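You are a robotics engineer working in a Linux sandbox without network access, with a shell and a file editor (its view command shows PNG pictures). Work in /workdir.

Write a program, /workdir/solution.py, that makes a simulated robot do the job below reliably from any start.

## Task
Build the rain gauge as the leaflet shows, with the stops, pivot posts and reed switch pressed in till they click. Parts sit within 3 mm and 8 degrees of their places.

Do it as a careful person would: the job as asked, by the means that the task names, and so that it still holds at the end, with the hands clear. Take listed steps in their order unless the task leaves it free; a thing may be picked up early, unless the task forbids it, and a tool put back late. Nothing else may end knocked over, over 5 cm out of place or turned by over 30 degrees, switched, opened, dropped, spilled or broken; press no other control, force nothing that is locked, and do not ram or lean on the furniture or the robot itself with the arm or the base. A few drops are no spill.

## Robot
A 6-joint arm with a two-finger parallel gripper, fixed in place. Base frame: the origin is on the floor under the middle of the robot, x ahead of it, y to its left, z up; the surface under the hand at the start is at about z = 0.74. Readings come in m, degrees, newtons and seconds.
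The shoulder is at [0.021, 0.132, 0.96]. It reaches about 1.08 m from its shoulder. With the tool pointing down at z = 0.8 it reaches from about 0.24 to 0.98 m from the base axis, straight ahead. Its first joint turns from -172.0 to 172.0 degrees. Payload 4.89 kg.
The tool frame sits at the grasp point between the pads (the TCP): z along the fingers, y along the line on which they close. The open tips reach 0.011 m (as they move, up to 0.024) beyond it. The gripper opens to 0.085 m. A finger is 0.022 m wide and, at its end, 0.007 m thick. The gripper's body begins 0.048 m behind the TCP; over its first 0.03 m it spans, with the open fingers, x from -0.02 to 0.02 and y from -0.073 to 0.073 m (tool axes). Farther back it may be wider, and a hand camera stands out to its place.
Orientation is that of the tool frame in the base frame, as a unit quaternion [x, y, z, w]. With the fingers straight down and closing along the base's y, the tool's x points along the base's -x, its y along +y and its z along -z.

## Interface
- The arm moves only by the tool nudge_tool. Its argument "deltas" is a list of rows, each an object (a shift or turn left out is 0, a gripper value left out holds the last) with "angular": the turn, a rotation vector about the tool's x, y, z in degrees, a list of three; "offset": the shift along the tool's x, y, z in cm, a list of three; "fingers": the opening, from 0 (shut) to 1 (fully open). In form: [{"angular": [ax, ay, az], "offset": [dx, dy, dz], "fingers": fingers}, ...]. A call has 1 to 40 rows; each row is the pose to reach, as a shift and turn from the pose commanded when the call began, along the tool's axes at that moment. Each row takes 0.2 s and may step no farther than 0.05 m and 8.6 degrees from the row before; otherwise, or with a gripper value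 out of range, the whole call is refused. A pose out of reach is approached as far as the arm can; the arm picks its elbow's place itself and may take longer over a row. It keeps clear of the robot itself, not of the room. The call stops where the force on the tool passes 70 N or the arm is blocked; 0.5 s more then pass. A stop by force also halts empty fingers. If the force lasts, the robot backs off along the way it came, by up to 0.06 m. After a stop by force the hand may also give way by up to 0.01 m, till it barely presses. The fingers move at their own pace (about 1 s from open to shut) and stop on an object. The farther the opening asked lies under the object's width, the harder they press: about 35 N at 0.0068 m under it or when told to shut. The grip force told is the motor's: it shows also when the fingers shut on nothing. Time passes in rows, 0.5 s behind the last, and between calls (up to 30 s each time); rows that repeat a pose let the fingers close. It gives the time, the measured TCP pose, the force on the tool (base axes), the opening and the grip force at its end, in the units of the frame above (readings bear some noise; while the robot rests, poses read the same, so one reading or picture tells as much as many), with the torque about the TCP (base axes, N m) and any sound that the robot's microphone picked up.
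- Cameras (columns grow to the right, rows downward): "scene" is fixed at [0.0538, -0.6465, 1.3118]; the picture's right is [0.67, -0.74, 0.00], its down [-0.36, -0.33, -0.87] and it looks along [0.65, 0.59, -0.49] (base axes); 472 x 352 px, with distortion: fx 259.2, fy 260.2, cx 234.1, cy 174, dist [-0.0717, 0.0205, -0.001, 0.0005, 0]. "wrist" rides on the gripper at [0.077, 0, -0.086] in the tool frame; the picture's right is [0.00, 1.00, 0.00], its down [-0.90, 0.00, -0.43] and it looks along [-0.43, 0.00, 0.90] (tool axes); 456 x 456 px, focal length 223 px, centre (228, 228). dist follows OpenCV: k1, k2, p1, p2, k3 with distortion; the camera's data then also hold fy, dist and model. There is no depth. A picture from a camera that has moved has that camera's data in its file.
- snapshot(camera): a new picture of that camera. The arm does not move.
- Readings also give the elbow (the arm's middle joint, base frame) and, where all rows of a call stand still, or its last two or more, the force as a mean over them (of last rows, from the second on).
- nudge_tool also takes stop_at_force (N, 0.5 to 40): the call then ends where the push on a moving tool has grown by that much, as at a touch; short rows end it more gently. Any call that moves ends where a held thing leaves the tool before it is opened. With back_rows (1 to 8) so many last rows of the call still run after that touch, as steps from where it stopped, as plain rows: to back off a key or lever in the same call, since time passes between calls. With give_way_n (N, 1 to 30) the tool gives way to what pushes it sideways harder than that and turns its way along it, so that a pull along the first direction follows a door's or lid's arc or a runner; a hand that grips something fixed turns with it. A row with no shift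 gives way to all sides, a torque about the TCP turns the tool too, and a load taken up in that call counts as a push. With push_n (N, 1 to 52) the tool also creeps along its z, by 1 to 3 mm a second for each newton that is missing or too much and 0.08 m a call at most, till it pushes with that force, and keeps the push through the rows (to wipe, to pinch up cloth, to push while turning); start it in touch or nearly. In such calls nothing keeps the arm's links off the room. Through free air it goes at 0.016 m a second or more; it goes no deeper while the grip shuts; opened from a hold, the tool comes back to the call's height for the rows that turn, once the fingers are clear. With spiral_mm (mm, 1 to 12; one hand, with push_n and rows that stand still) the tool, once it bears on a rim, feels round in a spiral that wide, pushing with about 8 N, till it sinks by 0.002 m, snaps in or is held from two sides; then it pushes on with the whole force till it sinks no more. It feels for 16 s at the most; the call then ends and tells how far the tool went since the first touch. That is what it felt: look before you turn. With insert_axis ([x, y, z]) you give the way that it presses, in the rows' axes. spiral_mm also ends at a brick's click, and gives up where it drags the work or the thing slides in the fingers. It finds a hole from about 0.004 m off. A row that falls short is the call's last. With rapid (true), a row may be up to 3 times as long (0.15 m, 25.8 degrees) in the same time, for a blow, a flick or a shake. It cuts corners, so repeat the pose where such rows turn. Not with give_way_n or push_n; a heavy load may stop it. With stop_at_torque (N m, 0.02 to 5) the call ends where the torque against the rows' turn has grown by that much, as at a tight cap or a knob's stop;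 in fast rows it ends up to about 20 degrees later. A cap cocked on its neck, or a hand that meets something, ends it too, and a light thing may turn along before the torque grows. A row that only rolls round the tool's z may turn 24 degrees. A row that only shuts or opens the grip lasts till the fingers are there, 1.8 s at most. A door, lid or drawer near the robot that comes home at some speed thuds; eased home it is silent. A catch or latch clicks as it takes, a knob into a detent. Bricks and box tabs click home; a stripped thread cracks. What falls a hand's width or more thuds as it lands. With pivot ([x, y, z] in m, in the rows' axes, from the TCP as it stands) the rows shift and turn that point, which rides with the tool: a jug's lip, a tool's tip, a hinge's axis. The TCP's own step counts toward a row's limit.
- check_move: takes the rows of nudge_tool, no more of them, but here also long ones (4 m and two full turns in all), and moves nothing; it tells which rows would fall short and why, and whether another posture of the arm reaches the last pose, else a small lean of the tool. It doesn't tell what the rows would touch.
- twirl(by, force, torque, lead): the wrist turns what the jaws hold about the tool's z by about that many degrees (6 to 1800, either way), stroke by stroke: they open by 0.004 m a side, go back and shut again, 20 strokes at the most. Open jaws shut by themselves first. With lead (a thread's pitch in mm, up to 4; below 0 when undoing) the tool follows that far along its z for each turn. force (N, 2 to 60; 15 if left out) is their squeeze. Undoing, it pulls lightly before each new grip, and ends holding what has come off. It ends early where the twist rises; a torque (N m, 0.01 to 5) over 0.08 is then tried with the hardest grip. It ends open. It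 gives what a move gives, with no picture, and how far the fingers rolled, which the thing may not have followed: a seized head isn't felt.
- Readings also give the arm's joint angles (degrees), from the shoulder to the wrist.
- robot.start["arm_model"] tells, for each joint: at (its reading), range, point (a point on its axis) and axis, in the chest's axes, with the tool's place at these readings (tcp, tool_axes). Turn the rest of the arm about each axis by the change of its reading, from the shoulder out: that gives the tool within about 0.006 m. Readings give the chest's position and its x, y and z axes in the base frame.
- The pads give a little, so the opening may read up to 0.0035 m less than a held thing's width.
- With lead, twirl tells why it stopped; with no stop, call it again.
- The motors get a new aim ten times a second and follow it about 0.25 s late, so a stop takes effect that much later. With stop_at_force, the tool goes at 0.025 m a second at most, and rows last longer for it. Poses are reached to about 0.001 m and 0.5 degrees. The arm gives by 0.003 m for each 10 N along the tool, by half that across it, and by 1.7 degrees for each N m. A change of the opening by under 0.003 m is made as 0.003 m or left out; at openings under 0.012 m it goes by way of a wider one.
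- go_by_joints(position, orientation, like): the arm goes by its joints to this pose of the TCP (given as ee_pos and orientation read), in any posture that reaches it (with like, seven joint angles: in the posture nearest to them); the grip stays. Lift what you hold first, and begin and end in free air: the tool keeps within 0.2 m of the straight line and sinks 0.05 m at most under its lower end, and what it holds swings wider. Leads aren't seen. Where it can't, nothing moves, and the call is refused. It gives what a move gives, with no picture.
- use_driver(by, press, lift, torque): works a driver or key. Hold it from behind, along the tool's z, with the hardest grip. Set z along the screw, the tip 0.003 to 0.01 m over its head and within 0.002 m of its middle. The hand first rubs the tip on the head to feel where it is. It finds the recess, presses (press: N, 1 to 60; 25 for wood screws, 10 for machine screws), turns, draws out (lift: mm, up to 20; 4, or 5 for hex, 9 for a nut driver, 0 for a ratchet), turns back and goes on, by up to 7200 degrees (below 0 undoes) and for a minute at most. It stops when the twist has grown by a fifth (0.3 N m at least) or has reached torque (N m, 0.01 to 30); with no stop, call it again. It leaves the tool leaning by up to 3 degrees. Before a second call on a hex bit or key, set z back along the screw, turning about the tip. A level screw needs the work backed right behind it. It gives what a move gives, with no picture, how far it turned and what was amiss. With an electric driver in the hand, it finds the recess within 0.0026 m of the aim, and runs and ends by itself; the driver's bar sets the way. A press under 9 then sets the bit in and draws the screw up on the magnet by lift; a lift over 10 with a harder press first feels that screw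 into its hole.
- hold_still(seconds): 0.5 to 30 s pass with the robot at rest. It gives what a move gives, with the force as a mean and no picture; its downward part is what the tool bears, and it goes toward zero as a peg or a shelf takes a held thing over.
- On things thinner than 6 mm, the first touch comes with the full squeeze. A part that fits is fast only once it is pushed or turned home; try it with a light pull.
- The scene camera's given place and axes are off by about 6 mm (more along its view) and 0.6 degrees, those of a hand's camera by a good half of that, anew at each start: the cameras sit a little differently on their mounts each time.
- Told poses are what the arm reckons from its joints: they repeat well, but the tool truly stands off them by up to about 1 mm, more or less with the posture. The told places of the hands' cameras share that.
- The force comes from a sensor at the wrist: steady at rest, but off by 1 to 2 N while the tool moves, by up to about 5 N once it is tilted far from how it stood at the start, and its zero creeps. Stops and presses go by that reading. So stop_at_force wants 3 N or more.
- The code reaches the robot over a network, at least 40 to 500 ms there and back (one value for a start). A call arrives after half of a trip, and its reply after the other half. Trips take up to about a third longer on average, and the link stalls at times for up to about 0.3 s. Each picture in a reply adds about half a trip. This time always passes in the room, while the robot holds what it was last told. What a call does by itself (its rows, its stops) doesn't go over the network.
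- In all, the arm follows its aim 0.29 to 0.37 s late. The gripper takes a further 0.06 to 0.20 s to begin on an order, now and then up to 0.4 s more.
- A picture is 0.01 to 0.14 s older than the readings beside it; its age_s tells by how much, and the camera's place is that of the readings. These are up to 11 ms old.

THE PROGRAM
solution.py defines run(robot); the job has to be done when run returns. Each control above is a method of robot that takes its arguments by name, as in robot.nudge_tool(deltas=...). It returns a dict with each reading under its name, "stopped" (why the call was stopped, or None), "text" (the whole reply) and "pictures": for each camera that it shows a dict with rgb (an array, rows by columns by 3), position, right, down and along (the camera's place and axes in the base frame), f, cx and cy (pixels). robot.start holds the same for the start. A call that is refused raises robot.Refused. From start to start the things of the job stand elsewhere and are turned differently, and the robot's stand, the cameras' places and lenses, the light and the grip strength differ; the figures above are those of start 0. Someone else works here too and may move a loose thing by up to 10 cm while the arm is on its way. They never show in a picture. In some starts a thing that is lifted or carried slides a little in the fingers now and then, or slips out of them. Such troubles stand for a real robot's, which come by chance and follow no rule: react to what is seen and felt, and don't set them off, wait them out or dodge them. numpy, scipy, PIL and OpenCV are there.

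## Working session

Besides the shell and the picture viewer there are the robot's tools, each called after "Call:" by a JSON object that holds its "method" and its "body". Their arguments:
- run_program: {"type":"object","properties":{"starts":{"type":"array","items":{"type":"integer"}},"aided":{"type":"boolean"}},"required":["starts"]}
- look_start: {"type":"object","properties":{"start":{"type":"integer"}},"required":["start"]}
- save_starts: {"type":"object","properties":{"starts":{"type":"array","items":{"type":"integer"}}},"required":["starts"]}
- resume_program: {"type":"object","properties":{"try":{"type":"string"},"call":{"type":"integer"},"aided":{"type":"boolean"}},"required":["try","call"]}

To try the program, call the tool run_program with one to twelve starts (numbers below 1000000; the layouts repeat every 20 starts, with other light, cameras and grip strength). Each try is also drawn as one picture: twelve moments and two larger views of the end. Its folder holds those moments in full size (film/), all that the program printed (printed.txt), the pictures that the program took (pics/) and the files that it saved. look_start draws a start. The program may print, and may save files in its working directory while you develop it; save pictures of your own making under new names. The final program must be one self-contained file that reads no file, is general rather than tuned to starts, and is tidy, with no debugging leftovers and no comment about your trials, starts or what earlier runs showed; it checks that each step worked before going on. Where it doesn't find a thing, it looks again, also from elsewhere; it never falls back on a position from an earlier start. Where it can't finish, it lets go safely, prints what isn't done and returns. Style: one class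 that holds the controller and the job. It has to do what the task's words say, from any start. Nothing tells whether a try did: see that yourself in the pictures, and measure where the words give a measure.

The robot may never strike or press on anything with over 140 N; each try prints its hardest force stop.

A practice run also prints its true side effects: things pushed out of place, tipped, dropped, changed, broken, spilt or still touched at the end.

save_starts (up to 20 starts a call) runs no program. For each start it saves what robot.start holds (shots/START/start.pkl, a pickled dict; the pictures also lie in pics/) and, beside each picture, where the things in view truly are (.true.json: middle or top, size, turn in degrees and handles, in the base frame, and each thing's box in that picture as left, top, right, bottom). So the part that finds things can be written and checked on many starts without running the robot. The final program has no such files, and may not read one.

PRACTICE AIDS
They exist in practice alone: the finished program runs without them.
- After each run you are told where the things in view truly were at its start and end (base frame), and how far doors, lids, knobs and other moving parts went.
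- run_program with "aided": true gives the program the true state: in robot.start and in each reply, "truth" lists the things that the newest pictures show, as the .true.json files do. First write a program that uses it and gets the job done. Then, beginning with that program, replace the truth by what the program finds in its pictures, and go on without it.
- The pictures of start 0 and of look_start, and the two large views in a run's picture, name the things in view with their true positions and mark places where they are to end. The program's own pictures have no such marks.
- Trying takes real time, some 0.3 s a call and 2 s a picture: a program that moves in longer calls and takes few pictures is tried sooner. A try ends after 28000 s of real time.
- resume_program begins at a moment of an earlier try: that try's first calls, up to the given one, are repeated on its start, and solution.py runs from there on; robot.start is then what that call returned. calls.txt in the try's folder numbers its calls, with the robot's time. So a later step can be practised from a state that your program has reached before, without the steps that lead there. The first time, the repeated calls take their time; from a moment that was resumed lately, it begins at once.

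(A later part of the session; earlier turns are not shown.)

```bash
cd /workdir && for s in 10 12; do ls runs/023_start$s; cat runs/023_start$s/printed.txt | tail; cat runs/023_start$s/debug.txt | cut -c1-300| tail -3; tail -3 runs/023_start$s/calls.txt; done; head -2 runs/023_start13/debug.txt | cut -c1-100; free -m; nproc; ls -la runs/023_start1[023]/
```

```text
calls.txt
debug.txt
film
film.png
pics
printed.txt
solution.py
97 175.6 s nudge_tool
98 177.1 s nudge_tool
99 177.6 s snapshot
calls.txt
debug.txt
film
film.png
pics
printed.txt
solution.py
80 112.6 s nudge_tool
81 113.5 s nudge_tool
82 113.7 s snapshot
[98 157s c95] base (605.6,-259.8,760.5) corr (4.4,-0.4,5.6)
[98 157s c95] body (107.9,255.1,38.9) t0 0.65 | funnel (114.9,-274.9,18.8) t0 0.70 | bucket (-20.1,1
               total        used        free      shared  buff/cache   available
Mem:            3984         350        3651          13         213        3634
Swap:              0           0           0
2
runs/023_start10/:
total 1344
drwxr-xr-x  4 agent agent    4096 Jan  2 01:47 .
drwxr-xr-x 62 agent agent    4096 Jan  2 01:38 ..
-rw-r--r--  1 agent agent    2039 Jan  1  1970 calls.txt
-rw-r--r--  1 agent agent       0 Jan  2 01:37 debug.txt
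drwxr-xr-x  2 agent agent    4096 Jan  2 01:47 film
-rw-r--r--  1 agent agent 1253840 Jan  1  1970 film.png
drwxr-xr-x  2 agent agent    4096 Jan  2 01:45 pics
-rw-r--r--  1 agent agent       0 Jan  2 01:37 printed.txt
-rw-r--r--  1 agent agent   94745 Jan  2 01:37 solution.py

runs/023_start12/:
total 1484
drwxr-xr-x  4 agent agent    4096 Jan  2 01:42 .
drwxr-xr-x 62 agent agent    4096 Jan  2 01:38 ..
-rw-r--r--  1 agent agent    1664 Jan  1  1970 calls.txt
-rw-r--r--  1 agent agent       0 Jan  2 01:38 debug.txt
drwxr-xr-x  2 agent agent    4096 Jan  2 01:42 film
-rw-r--r--  1 agent agent 1399581 Jan  1  1970 film.png
drwxr-xr-x  2 agent agent    4096 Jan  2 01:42 pics
-rw-r--r--  1 agent agent       0 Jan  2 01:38 printed.txt
-rw-r--r--  1 agent agent   94745 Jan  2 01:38 solution.py

runs/023_start13/:
total 93232
drwxr-xr-x  4 agent agent     4096 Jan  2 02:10 .
drwxr-xr-x 62 agent agent     4096 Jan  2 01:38 ..
-rw-r--r--  1 agent agent    20680 Jan  1  1970 calls.txt
-rw-r--r--  1 agent agent    17621 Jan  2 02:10 debug.txt
drwxr-xr-x  2 agent agent     4096 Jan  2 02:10 film
-rw-r--r--  1 agent agent  1345811 Jan  1  1970 film.png
-rw-r--r--  1 agent agent 93724895 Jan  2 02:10 log.pkl
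drwxr-xr-x  2 agent agent    12288 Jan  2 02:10 pics
-rw-r--r--  1 agent agent        0 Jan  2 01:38 printed.txt
-rw-r--r--  1 agent agent    94745 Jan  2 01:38 solution.py
-rw-r--r--  1 agent agent   219413 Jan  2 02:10 states.pkl
```

```bash
cd /workdir && wc -l src/*.py && cat dev/make.sh dev/hooks.py && ls runs | tail -30 && free -m
```

```text
  151 src/a_geometry.py
  224 src/b_kit.py
  271 src/c_vision.py
  262 src/d_find.py
  272 src/e_plan.py
  570 src/f_job.py
 1750 total
#!/bin/bash
# usage: make.sh [extra files...]   (no args: clean solution)
cd /workdir; cat src/*.py "$@" > solution.py; python3 -m py_compile solution.py && wc -l solution.py; rm -rf __pycache__


# ======== development hooks
import time as _time, pickle as _pickle
_G = GaugeBuilder
_LOG = []
def _mm(v): return '(' + ','.join('%.1f' % x for x in np.asarray(v) * 1000) + ')'
def _rel(self, W): return _mm(apply(inverse(self.base), W[:3, 3])) + ' t%.0f' % angle_between(W[:3, 2], Z)
import builtins as _b
_DBG = open('debug.txt', 'w')
def print(*a):
    _b.print(*a); _b.print('>>>', *a, file=_DBG, flush=True)
def _say(self, *a): _b.print('[%d %.0fs c%.0f]' % (self._calls, self.reading.get('time', 0), _time.process_time()), *a, file=_DBG, flush=True)
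_G._calls = 0
def _wrap(name, after=None, before=None):
    old = getattr(_G, name)
    def new(self, *a, **k):
        b = before(self, *a, **k) if before else None
        r = old(self, *a, **k)
        if after: after(self, r, b, *a, **k)
        return r
    setattr(_G, name, new)
def _send(self, r, b, path, opening=None, **k):
    rd = self.reading
    extra = {x: rd[x] for x in rd if not x.startswith(('joints allow', 'stopped in')) and x not in ('stops so far', 'stopped', 'text', 'time', 'ee_pos', 'orientation', 'ft_force', 'torque', 'gripper_width', 'gripper_force', 'joint angles', 'elbow', 'mean force', 'truth', 'pictures', 'chest position', 'chest axes')}
    if k or rd['stopped'] or extra:
        _say(self, '   send', {x: k[x] for x in k if x != 'insert_axis'}, 'left', _mm(path[-1][:3, 3] - self.tool[:3, 3]), 'F', np.round(rd['ft_force'], 1), 'w%.1f' % (rd['gripper_width'] * 1e3), (rd['stopped'] or '').replace('the force on the tool changed by as much as was asked', 'TOUCH')[:90].split(';')[0], extra or '')
def _count(self, *a, **k): self._calls += 1
_wrap('send', _send, _count)
_mv = make_view
def make_view(picture, *a):
    v = _mv(picture, *a); v.raw = picture['rgb']; return v
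def _look(self, v, b):
    self._calls += 1; v.n = len(_LOG); v.tool = self.tool; v.width = self.width
    _LOG.append(dict(raw=v.raw, told=v.told, camera=v.camera, f=v.f, centre=v.centre, tool=self.tool, width=self.width, white=v.white, items=[], base=self.base, call=self._calls,
                     things=[(t.kind.name, t.pose, t.seat) for t in self.things], held=self.held and (self.held.thing.kind.name, self.held.hold)))
_wrap('look', _look)
def _stock(self, r, b):
    _say(self, 'base', _mm(self.base[:3, 3]), 'corr', _mm(self.correction[:3, 3]))
    _say(self, ' | '.join('%s %s %.2f' % (t.kind.name, _rel(self, t.pose), t.likeness) for t in self.things if t.kind is not SPIKE), [round(t.likeness, 2) for t in self.of_kind(SPIKE)])
_wrap('take_stock', _stock)
def _insp(self, views, b, t):
    _say(self, 'inspect', t.kind.name, _rel(self, t.pose), '%.2f' % t.likeness, 'moved', _mm(t.pose[:3, 3] - b[:3, 3]), 'views', [v.n for v in views])
    for v in views: _LOG[v.n]['items'].append((t.kind.name, t.pose))
_wrap('inspect', _insp, lambda self, t: t.pose)
def _pickb(self, t, p):
    g = p.source @ p.hold
    z = apply(inverse(p.hold), t.kind.shape.points); z = z[(np.abs(z[:, 0]) < 0.011) & (np.abs(z[:, 1]) < p.opening / 2)]
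    _say(self, 'pick', t.kind.name, 'lean %.0f roll %.0f cost %.1f open %.0f depth %.1f' % (lean_of(g[:3, :3]), arm_posture(g)[1], getattr(p, 'cost', -1), p.opening * 1e3, 24.3 - z[:, 2].min() * 1e3))
def _pick(self, r, b, t, p): _say(self, '  held w%.1f' % (self.held.width * 1e3), 'view', len(_LOG) - 1)
_wrap('pick', _pick, _pickb)
def _mh(self, r, b, v):
    d = inverse(self.held.hold); o = inverse(b); W = self.tool @ d
    _LOG[v.n]['items'].append((self.held.thing.kind.name, W))
    _say(self, '  hold change (tool)', _mm(d[:3, 3] - o[:3, 3]), '%.1fdeg' % angle_between(d[:3, 2], o[:3, 2]), 'like %.2f' % likeness(self.held.thing.kind, W, [v], ()), 'view', v.n)
_wrap('measure_hold', _mh, lambda self, v: self.held.hold)
def _mho(self, r, b, kind, v):
    _say(self, '  host off', _mm(apply(r, self.base[:3, 3]) - self.base[:3, 3]))
    if kind.host == 'base': _LOG[v.n]['items'].append(('sockets', r @ self.base))
_wrap('measure_host', _mho)
_wrap('set_fingers', lambda self, r, b, o: o == 0 and _say(self, '   send shut w%.1f g%.0f' % (self.reading['gripper_width'] * 1e3, self.reading['gripper_force']), 'at', _rel(self, self.tool), self.reading['stopped'] or ''))
_wrap('recover', None, lambda self: _say(self, '  recover: w%.1f' % (self.reading['gripper_width'] * 1e3), 'at', self.base is not None and _rel(self, self.tool), self.reading['stopped'] or '', self.reading.get('stops so far', '')))
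_wrap('recheck', lambda self, r, b, kinds: _say(self, 'recheck, views to', len(_LOG) - 1))
_wrap('let_go', None, lambda self: _say(self, '  let go at', _rel(self, self.tool @ inverse(self.held.hold))))
_wrap('seek', lambda self, r, b, kind, near=None: _say(self, 'seek', kind.name, [(_rel(self, t.pose), round(t.likeness, 2)) for t in self.of_kind(kind)]))
_STATES = {}
def _checkpoint(self, kind):
    _STATES[self._calls] = dict(base=self.base.tolist(), correction=self.correction.tolist(), white=self.white.tolist(), clicked=self.clicked,
        things=[(t.kind.name, t.pose.tolist(), t.seat, float(t.likeness)) for t in self.things], cloth=_CLOTH[-1], step=kind.name)
_wrap('fit_part', None, _checkpoint)
_CLOTH = []
_cr = cloth_relief
def cloth_relief(views, base):
    r = _cr(views, base); _CLOTH.append(r[::10, ::10].copy()); return r
_RESUME = None
def _restore(self):
    import zlib, base64
    st = _RESUME; K = {k.name: k for k in SEARCH_ORDER}
    self.base, self.correction, self.white, self.clicked = np.array(st['base']), np.array(st['correction']), np.array(st['white'], np.float32), st['clicked']
    cloth = np.frombuffer(zlib.decompress(base64.b64decode(st['cloth'])), np.float32).reshape(120, 170); _CLOTH.append(cloth)
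    self.ground = raise_relief(np.kron(cloth, np.ones((10, 10))).astype(np.float32), [(shape, self.base) for shape in (BOARD, NESTS, LEAFLET)])
    for name, where, seat, like in st['things']:
        self.things.append(make_thing(K[name], np.array(where), like)); self.things[-1].seat = seat
    self._calls = st['call']
def run(robot):
    if _RESUME: _G.take_stock = _restore
    g = _G(robot)
    try:
        g.build()
    finally:
        _say(g, 'end')
        _pickle.dump(_LOG, open('log.pkl', 'wb')); _pickle.dump(_STATES, open('states.pkl', 'wb'))
013_start2
013_start3
013_start4
014_start2
014_start4
015_start2
015_start3
015_start4
015_start5
015_start6
015_start7
015_start8
015_start9
016_start3
017_start3
018_start3
019_start3
020_start6
021_start6
022_start8
023_start10
023_start11
023_start12
023_start13
023_start14
023_start2
023_start3
023_start7
023_start8
023_start9
               total        used        free      shared  buff/cache   available
Mem:            3984         351        3650          13         213        3633
Swap:              0           0           0
```

```bash
cd /workdir && cat src/a_geometry.py src/b_kit.py
```

```text
"""Builds the tipping-bucket rain gauge of the kit, step by step as its leaflet shows."""
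from functools import cache
from itertools import cycle, product
from types import SimpleNamespace

import cv2
import numpy as np
from scipy import ndimage
from scipy.spatial import cKDTree
from scipy.spatial.transform import Rotation

MM = 1e-3
X, Y, Z = np.eye(3)


# ---------------------------------------------------------------- poses (4 x 4 matrices)

def unit(v):
    return v / np.maximum(np.linalg.norm(v, axis=-1, keepdims=True), 1e-15)


def turn(axis, degrees):
    return Rotation.from_rotvec(unit(np.asarray(axis, float)) * degrees, degrees=True).as_matrix()


def pose(position=(0, 0, 0), rotation=np.eye(3)):
    result = np.eye(4)
    result[:3, :3], result[:3, 3] = rotation, position
    return result


def inverse(frame):
    return pose(-frame[:3, :3].T @ frame[:3, 3], frame[:3, :3].T)


def apply(frame, points):
    return np.asarray(points) @ frame[:3, :3].T + frame[:3, 3]


def shifted(frame, shift):
    return pose(frame[:3, 3] + shift, frame[:3, :3])


def twisted(frame, twist):
    """The frame shifted by twist[:3] and turned about its own origin by twist[3:] (radians)."""
    return pose(frame[:3, 3] + twist[:3], Rotation.from_rotvec(twist[3:]).as_matrix() @ frame[:3, :3])


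def angle_between(a, b):
    return np.degrees(np.arccos(np.clip(unit(a) @ unit(b), -1, 1)))


def distance_between(a, b):
    return np.linalg.norm(a[:3, 3] - b[:3, 3])


def turn_between(a, b):
    return np.degrees(Rotation.from_matrix(a[:3, :3].T @ b[:3, :3]).magnitude())


def between(a, b, share):
    """The pose at that share of the straight way from a to b."""
    rotation = Rotation.from_matrix(b[:3, :3] @ a[:3, :3].T).as_rotvec()
    return twisted(a, share * np.r_[b[:3, 3] - a[:3, 3], rotation])


def swing(a, b):
    """The smallest rotation that takes direction a to direction b."""
    axis = np.cross(a, b)
    if np.linalg.norm(axis) < 1e-9:
        axis = np.cross(a, X if abs(a[0]) < 0.9 else Y)
    return turn(axis, angle_between(a, b))


# ---------------------------------------------------------------- solids (sizes in mm)
# A solid is a grid of corners: a closed run of closed rings.

def lathe(profile, at=(0, 0, 0), sides=24):
    """A solid of revolution from (radius, height) pairs: up the outside, down the inside."""
    radius, height = np.array(profile, float).T
    a = np.arange(sides) * 2 * np.pi / sides
    radius = np.maximum(radius, 1e-3)[:, None]
    return np.dstack([radius * np.cos(a), radius * np.sin(a), height[:, None] + 0 * a]) + at


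def rod(profile, at=(0, 0, 0), sides=24):
    return lathe([(0, profile[0][1]), *profile, (0, profile[-1][1])], at, sides)


def tube(outer, inner, low, high, at=(0, 0, 0), chamfer=0, sides=24):
    mouth = [(inner + chamfer, high), (inner, high - chamfer)] if chamfer else [(inner, high)]
    return lathe([(inner, low), (outer, low), (outer, high), *mouth], at, sides)


def frame_solid(profile, at=(0, 0, 0)):
    """Like lathe, with rectangles: (half length, half width, height)."""
    rings = [[(a, -b, h), (a, b, h), (-a, b, h), (-a, -b, h)]
             for a, b, h in ((max(a, 1e-3), max(b, 1e-3), h) for a, b, h in profile)]
    return np.array(rings, float) + at


def block(a, b, low, high, at=(0, 0, 0)):
    return frame_solid([(0, 0, low), (a, b, low), (a, b, high), (0, 0, high)], at)


def slot(outer, inner, low, high, at, chamfer):
    (a, b), (c, d) = outer, inner
    return frame_solid([(c, d, low), (a, b, low), (a, b, high), (c + chamfer, d + chamfer, high),
                        (c, d, high - chamfer)], at)


def wall(outline, near, far):
    """A flat plate from x = near to far, outlined by (y, bottom, top) triples of rising y."""
    rings = [[(near, y, low), (near, y, high), (far, y, high), (far, y, low)] for y, low, high in outline]
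    rings = np.array(rings, float)
    ends = rings[[0, -1]]
    ends = ends.mean(1, keepdims=True) * 0.9999 + ends * 0.0001
    return np.concatenate([ends[:1], rings, ends[1:]])


def along_edges(edges, spacing):
    """Points about that far apart on the given edges."""
    count = np.ceil(np.linalg.norm(edges[:, 1] - edges[:, 0], axis=1) / spacing).astype(int)
    share = np.concatenate([np.arange(n) / n for n in count])[:, None]
    start, end = np.repeat(edges[:, 0], count, 0), np.repeat(edges[:, 1], count, 0)
    points = start + share * (end - start)
    return points[np.unique(np.round(points / (0.7 * spacing)), axis=0, return_index=True)[1]]


def make_shape(solids):
    """Edges with their two faces' normals, triangles and sample points of a set of solids, in metres."""
    edges, triangles = [], []
    for grid in solids:
        a = grid * MM
        b, d = np.roll(a, -1, 1), np.roll(a, -1, 0)
        c = np.roll(b, -1, 0)
        normal = np.cross(c - a, d - b)
        real = np.linalg.norm(normal, axis=2) > 1e-2 * MM * np.linalg.norm(c - a, axis=2)
        normal = unit(normal)
        for end, axis in ((b, 0), (d, 1)):
            both = real & np.roll(real, 1, axis)
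            edges.append(np.stack([a, end, normal, np.roll(normal, 1, axis)], 2)[both])
        triangles += [np.stack([a, b, c], 2)[real], np.stack([a, c, d], 2)[real]]
    edges, triangles = np.concatenate(edges), np.concatenate(triangles)
    normals = np.cross(triangles[:, 1] - triangles[:, 0], triangles[:, 2] - triangles[:, 0])
    big = np.linalg.norm(normals, axis=1) > 2e-2 * MM ** 2
    corners = np.concatenate([grid.reshape(-1, 3) for grid in solids]) * MM
    radius = np.linalg.norm(corners, axis=1).max()
    return SimpleNamespace(edges=edges, sharp=(edges[:, 2] * edges[:, 3]).sum(1) < 0.8,
                           triangles=triangles[big], normals=normals[big], corners=corners, radius=radius,
                           points=along_edges(edges, 2.5 * MM + radius / 25))


# ---------------------------------------------------------------- the kit (sizes in mm)
# The board and the base share a frame: the middle of the base's top, x towards the leaflet.
# A part's frame is at its middle, with z up as it is fitted.

TABLE = -20 * MM
SIDES = (1, -1)
SPIKE_NESTS = [(x, y) for x in (-80, -20) for y in (-215, -267, -319)]
SPIKE_SOCKETS = [73.1 * turn(Z, a)[:2, 0] for a in (0, 60, -60, 120, -120, 180)]

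FITTINGS = (
    [tube(11.8, 8.65, 0, 3.6, (48, 0, 0), 1), slot((6.6, 10.6), (3.5, 7.5), 0, 9.5, (-50, 0, 0), 0.9)]
    + [tube(7.55, 4.45, 0, 7.55, (0, 23 * s, 0), 0.9) for s in SIDES]
    + [tube(13.9, 10.7, 0, 3.9, (0, 47 * s, 0), 0.9) for s in SIDES]
    + [slot((6, 8.5), (3.15, 5.7), 0, 9.5, (22 * s, 0, 0), 0.7) for s in SIDES]
    + [rod([(2.95, 0), (2.95, 11.6), (1.3, 13.8)], (0, 78 * s, 0), 12) for s in SIDES])
RAILS = ([block(2.9, 71, -10, -2.8, (73.8 * s, 0, 0)) for s in SIDES]
         + [block(58, 2.9, -10, -2.8, (0, 93.8 * s, 0)) for s in SIDES])
SOCKETS = make_shape(FITTINGS)
BASE = make_shape([block(70, 90, -10, 0)] + FITTINGS + RAILS)
BOARD = make_shape([block(160, 360, -20, -10, (40, 0, 0))])
LABEL = make_shape([block(4.5, 57, -10, -9.9, (-107.5, 0, 0))])
NESTS = make_shape(
    [slot((7, 11), (3.8, 8), -10, 0, (-80, -150, 0), 0.5), tube(9.8, 7, -10, 1.5, (140, -159, 0), sides=16),
     tube(44.6, 36, -10, 14.4, (115, -275, 0), sides=32)]
    + [tube(8, 5, -10, -2.8, (-25, y, 0), sides=16) for y in (265, 317)]
    + [slot((6.4, 8.5), (3.4, 5.8), -10, 0, (-80, y, 0), 0.5) for y in (205, 153)]
    + [tube(6.5, 3.5, -10, 6, (x, y, 0), sides=16) for x, y in SPIKE_NESTS])
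LEAFLET = make_shape([wall([(-210 - 20 * k, -20, -10 + 28 * k) for k in range(10)][::-1], -215, 215)
                      [..., [1, 0, 2]] * (-1, 1, 1)])


def tenon(a, b, low, high):
    return frame_solid([(0, 0, low), (a - 0.8, b - 0.8, low), (a, b, low + 1.3), (a, b, high), (0, 0, high)])


def places(*positions):
    return [pose(np.array(position, float) * MM) for position in positions]


def grip(width, low, high, depth=0, radius=0, bearings=(90,)):
    """Where the pads may close: on faces that far apart, from height low to high, reaching depth to
    either side; on a wall, that far from the part's axis. The bearings are those of the closing line."""
    return SimpleNamespace(width=width * MM, low=low * MM, high=high * MM, depth=depth * MM,
                           radius=radius * MM, bearings=bearings)


def part(name, solids, grips, seats, entry, host="base", nests=(), colour=None, coloured=None, mark=None,
         is_round=True, proud=0):
    """A kind of part. entry: how far over its seat it first meets its host. colour: a range of hues and
    the least saturation, of so many of its solids. mark: the radii of a dark and a light circle that
    tell its top from its bottom, and their least contrast. proud: how high it stands till it is clicked in."""
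    return SimpleNamespace(name=name, shape=make_shape(solids), coloured=make_shape(solids[:coloured]),
                           grips=grips, seats=seats, entry=entry * MM, host=host, nests=nests, colour=colour,
                           mark=mark, is_round=is_round, proud=proud * MM)


NOTCH = [(-8, -7, 16), (-5.45, -7, 16), (-2.35, -7, 11.1), (-2.3, -7, 7.2)]
BUCKET_SIDE = [(-45, -13.5, -8.4), (-4, -13.5, 13.7), (4, -13.5, 13.7), (45, -13.5, -8.4)]

STOP = part(
    "stop", [rod([(2.9, -8.5), (4, -7.3), (4, -1.5), (6, -1.5), (6, 6.9), (4, 8.5)], sides=16)],
    [grip(12, -1.5, 6.9)], places((0, 23, 9), (0, -23, 9)), 7,
    nests=places((-25, 265, -0.5), (-25, 317, -0.5)), colour=(40, 62, 0.3), proud=2)
SCREEN = part(
    "screen", [lathe([(0, -7), (10, -7), (10, 7), (6.5, 7), (6.5, -4.5), (0, -4.5)], sides=20)],
    [grip(20, -7, 7)], places((0, 47, 7), (0, -47, 7)), 3.9, mark=(5, 8.3, 0.1))
POST = part(
    "post", [wall(NOTCH + [(-y, low, high) for y, low, high in NOTCH[::-1]], -4, 4), tenon(2.5, 5, -16, -7)],
    [grip(16, -7, 16, 4), grip(8, -7, 16, 8, bearings=(0,))],
    places((22, 0, 16.5), (-22, 0, 16.5)), 9, nests=places((-80, 205, 7), (-80, 153, 7)),
    colour=(200, 240, 0.2), is_round=False, proud=2)
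BUCKET = part(
    "bucket", [wall(BUCKET_SIDE, 14.5, 16), wall(BUCKET_SIDE, -16, -14.5), block(14.5, 45, -13.5, -12.2),
               block(14.5, 0.9, -12.2, 13.7),
               rod([(1.4, -26.5), (1.4, 26.5)], sides=8)[..., [2, 0, 1]] - (0, 0, 11.7)],
    [grip(32, -4, 12, 8, bearings=(0,))],
    [pose((0, 0, 24.4 * MM), turn(X, 7)) @ pose((0, 0, 11.7 * MM))], 9,
    nests=places((-20, 175, 3.5)), colour=(35, 62, 0.3), is_round=False)
LEVEL = part(
    "level", [rod([(7.2, -7), (8, -6.2), (8, 6.2), (7.2, 7)], sides=16)],
    [grip(16, -6, 6)], places((48, 0, 7)), 3.6, colour=(72, 115, 0.17), mark=(3.5, 5.8, 0.035))
SWITCH = part(
    "switch", [block(5.5, 10, -6.5, 16.5), tenon(3, 7, -16.5, -6.5)],
    [grip(20, -6.5, 16, 5), grip(11, -6.5, 16, 9, bearings=(0,))],
    places((-50, 0, 16.5)), 9.5, nests=places((-80, -150, 7)), colour=(-15, 12, 0.26), coloured=1,
    is_round=False, proud=2)
BODY = part(
    "body", [tube(66, 62.6, -49, 49.2, sides=48)]
    + [tube(7.5, 3.4, 27.6, 49, (x, y, 0), 1, 12) for x, y in SPIKE_SOCKETS]
    + [tube(8.3, 3.7, -49, -43.6, (0, 78 * s, 0), sides=12) for s in SIDES],
    [grip(3.6, 22, 49, 9, 64, (30, 90, 150))], places((0, 0, 49)), 13.8, is_round=False)
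FUNNEL = part(
    "funnel", [lathe([(8.3, -26), (11, -26), (11, -18), (61.5, 1), (61.5, 8.2), (65, 8.2), (65, 26),
                      (58.4, 26), (58.4, 1.4), (8.3, -14.2)], sides=48)],
    [grip(7, 13, 26, 9, 61.5)], places((0, 0, 41)), 10, host="body", nests=places((115, -275, 18.7)))
FILTER = part(
    "filter", [rod([(5, -23), (6, -22), (6, -13), (13, -13), (13, -10.3), (7.5, -10.3), (7.5, 16.6), (8, 16.6),
                    (8, 20.7), (6, 23)], sides=16)],
    [grip(16, 2, 20.7)], places((0, 0, 0.8)), 9, host="funnel", nests=places((140, -159, 14)),
    colour=(14, 36, 0.48))
SPIKE = part(
    "spike", [rod([(2, -44.5), (3, -43), (3, -29.5), (6, -29.5), (6, 3.2), (4.85, 5), (1.5, 5), (1.5, 44)], sides=12)],
    [grip(12, -15, 3.2)], places(*[(x, y, 78) for x, y in SPIKE_SOCKETS]), 15, host="body",
    nests=places(*[(x, y, 35.5) for x, y in SPIKE_NESTS]))

INSIDE = [STOP, SCREEN, POST, BUCKET, LEVEL, SWITCH]
OUTSIDE = [BODY, FUNNEL, FILTER, SPIKE]
LEAFLET_STEPS = INSIDE + OUTSIDE


# ---------------------------------------------------------------- the hand and the arm

OPENING = 85 * MM
PAD_HALF_WIDTH = 11 * MM
PAD_LENGTH = 37.5 * MM
LENS = np.array([77, 0, -86]) * MM
FIRST_JOINT = np.array([0.06, 0, 0.96])
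WRIST_OFFSET, WRIST_LINK, HAND_LENGTH = 0.1335, 0.1, 0.242


def tip_reach(width):
    """How far the finger tips stand beyond the tool's origin at that opening."""
    return (np.sqrt(57.5 ** 2 - (width / MM / 2 - 5.5) ** 2) - 33) * MM


def hand_pieces(width):
    """The hand at that opening as boxes of 2 x 2 x 2 corners: the two pads, then all the rest."""
    def piece(half, *section):
        return np.array([[(s * half, y, z) for y, z in section] for s in SIDES]).reshape(2, 2, 2, 3)

    def box(half, y, low, high, x=0):
        return piece(half, (-y, low), (-y, high), (y, low), (y, high)) + (x, 0, 0)

    h, tip = width / MM / 2, tip_reach(width) / MM
    joint_y, joint_z = np.interp(h, (0, 21, 42.5), (55, 61, 62)), np.interp(h, (0, 21, 42.5), (-63.5, -74, -87))
    finger = [piece(11, (h, tip), (h + 7.5, tip), (h, tip - 37.5), (h + 14.5, tip - 37.5)),
              piece(14, (h + 2, tip - 37), (h + 31, tip - 41), (h + 2, tip - 52), (h + 33, tip - 54)),
              piece(14, (h + 20, tip - 52), (h + 33, tip - 44), (joint_y - 7, joint_z - 6), (joint_y + 8, joint_z)),
              piece(19.5, (h + 1.5, tip - 40), (h + 14, tip - 40), (6, -77), (20, -80)),
              piece(14, (25, -76), (joint_y + 6, joint_z + 5), (25, -92), (joint_y + 6, joint_z - 8))]
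    pieces = [part * (1, s, 1) for part in finger for s in SIDES]
    pieces += [box(20, 20, -85, -50), box(20, 34, -85, -56), box(34, 30, -150, -80), box(10, 15, -110, -75, -45)]
    return [corners * MM for corners in pieces]


def box_points(corners, spacing):
    """Points about that far apart on the faces of a box of 2 x 2 x 2 corners."""
    for axis in range(3):
        low, high = np.take(corners, [0], axis), np.take(corners, [1], axis)
        count = int(np.ceil(np.linalg.norm(high - low, axis=3).max() / spacing)) + 1
        corners = np.concatenate([low + (high - low) * share for share in np.linspace(0, 1, count)], axis)
    surface = np.ones(corners.shape[:3], bool)
    surface[1:-1, 1:-1, 1:-1] = False
    return corners[surface]


@cache
def hand_points(width):
    """Sample points of the pads, and coarser ones of the rest of the hand with its camera."""
    pieces = hand_pieces(width)
    camera = LENS + np.array(list(product((-17, 17), (-17, 17), (-24, 8)))).reshape(2, 2, 2, 3) * MM
    return (np.concatenate([box_points(corners, 2.5 * MM) for corners in pieces[:2]]),
            np.concatenate([box_points(corners, 9 * MM) for corners in pieces[2:] + [camera]]))


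def arm_posture(tool):
    """For a pose of the tool: how far the arm is stretched, the last joint's angle and points along the wrist."""
    down = tool[:3, 2]
    wrist = tool[:3, 3] - HAND_LENGTH * down
    out = wrist - FIRST_JOINT
    swivel = np.arctan2(out[1], out[0]) - np.arcsin(min(1, WRIST_OFFSET / np.hypot(*out[:2])))
    side = np.array([-np.sin(swivel), np.cos(swivel), 0])
    link = unit(np.cross(side, down))
    roll = np.degrees(np.arctan2(np.cross(link, tool[:3, 0]) @ down, link @ tool[:3, 0]))
    knee = wrist + WRIST_LINK * link
    forearm = knee - WRIST_OFFSET * side
    share = np.linspace(0, 1, 4)[:, None]
    points = np.concatenate([wrist + down * (0.11 * share - 0.02), wrist + (knee - wrist) * share,
                             knee + (forearm - knee) * share])
    return np.linalg.norm(forearm - FIRST_JOINT), roll, points


def tool_pose(position, down, roll):
    """The pose of the tool that points that way with the last joint at that angle."""
    down = unit(down)
    across = unit(np.cross(Y, down))
    tool = pose(position, np.column_stack([across, np.cross(down, across), down]))
    return tool @ pose(rotation=turn(Z, roll - arm_posture(tool)[1]))


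# ---------------------------------------------------------------- the relief: a map of the height of things

MAP_CORNER, MAP_CELLS = np.array([0.1, -0.95]), (1200, 1700)


def cells(points):
    index = np.rint((points[..., :2] - MAP_CORNER) / MM).astype(np.intp)
    return np.clip(index[..., 0], 0, MAP_CELLS[0] - 1), np.clip(index[..., 1], 0, MAP_CELLS[1] - 1)


def raise_relief(ground, items):
    """The ground with the given (shape, pose) pairs on it."""
    faces = np.concatenate([apply(where, shape.triangles)[unit(shape.normals) @ where[2, :3] > -0.05]
                            for shape, where in items])
    tops = faces[..., 2].max(1)
    corners = np.rint((faces[..., 1::-1] - MAP_CORNER[::-1]) / MM * 8).astype(np.int32)
    relief = np.zeros(MAP_CELLS, np.float32)
    for k in np.argsort(tops):
        cv2.fillConvexPoly(relief, corners[k], float(tops[k]), shift=3)
    return np.maximum(relief, ground)


def widened(relief, radius):
    """The relief with everything grown sideways by that many cells."""
    square = round(radius * 0.42) if radius < 20 else radius
    relief = cv2.dilate(relief, np.ones((2 * square + 1,) * 2, np.uint8))
    return cv2.dilate(relief, cv2.getStructuringElement(cv2.MORPH_CROSS, (3, 3)), iterations=radius - square)


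def gap(relief, points):
    """How far the lowest of the points (their last but one axis) stands over the relief."""
    return (points[..., 2] - relief[cells(points)]).min(-1)
```

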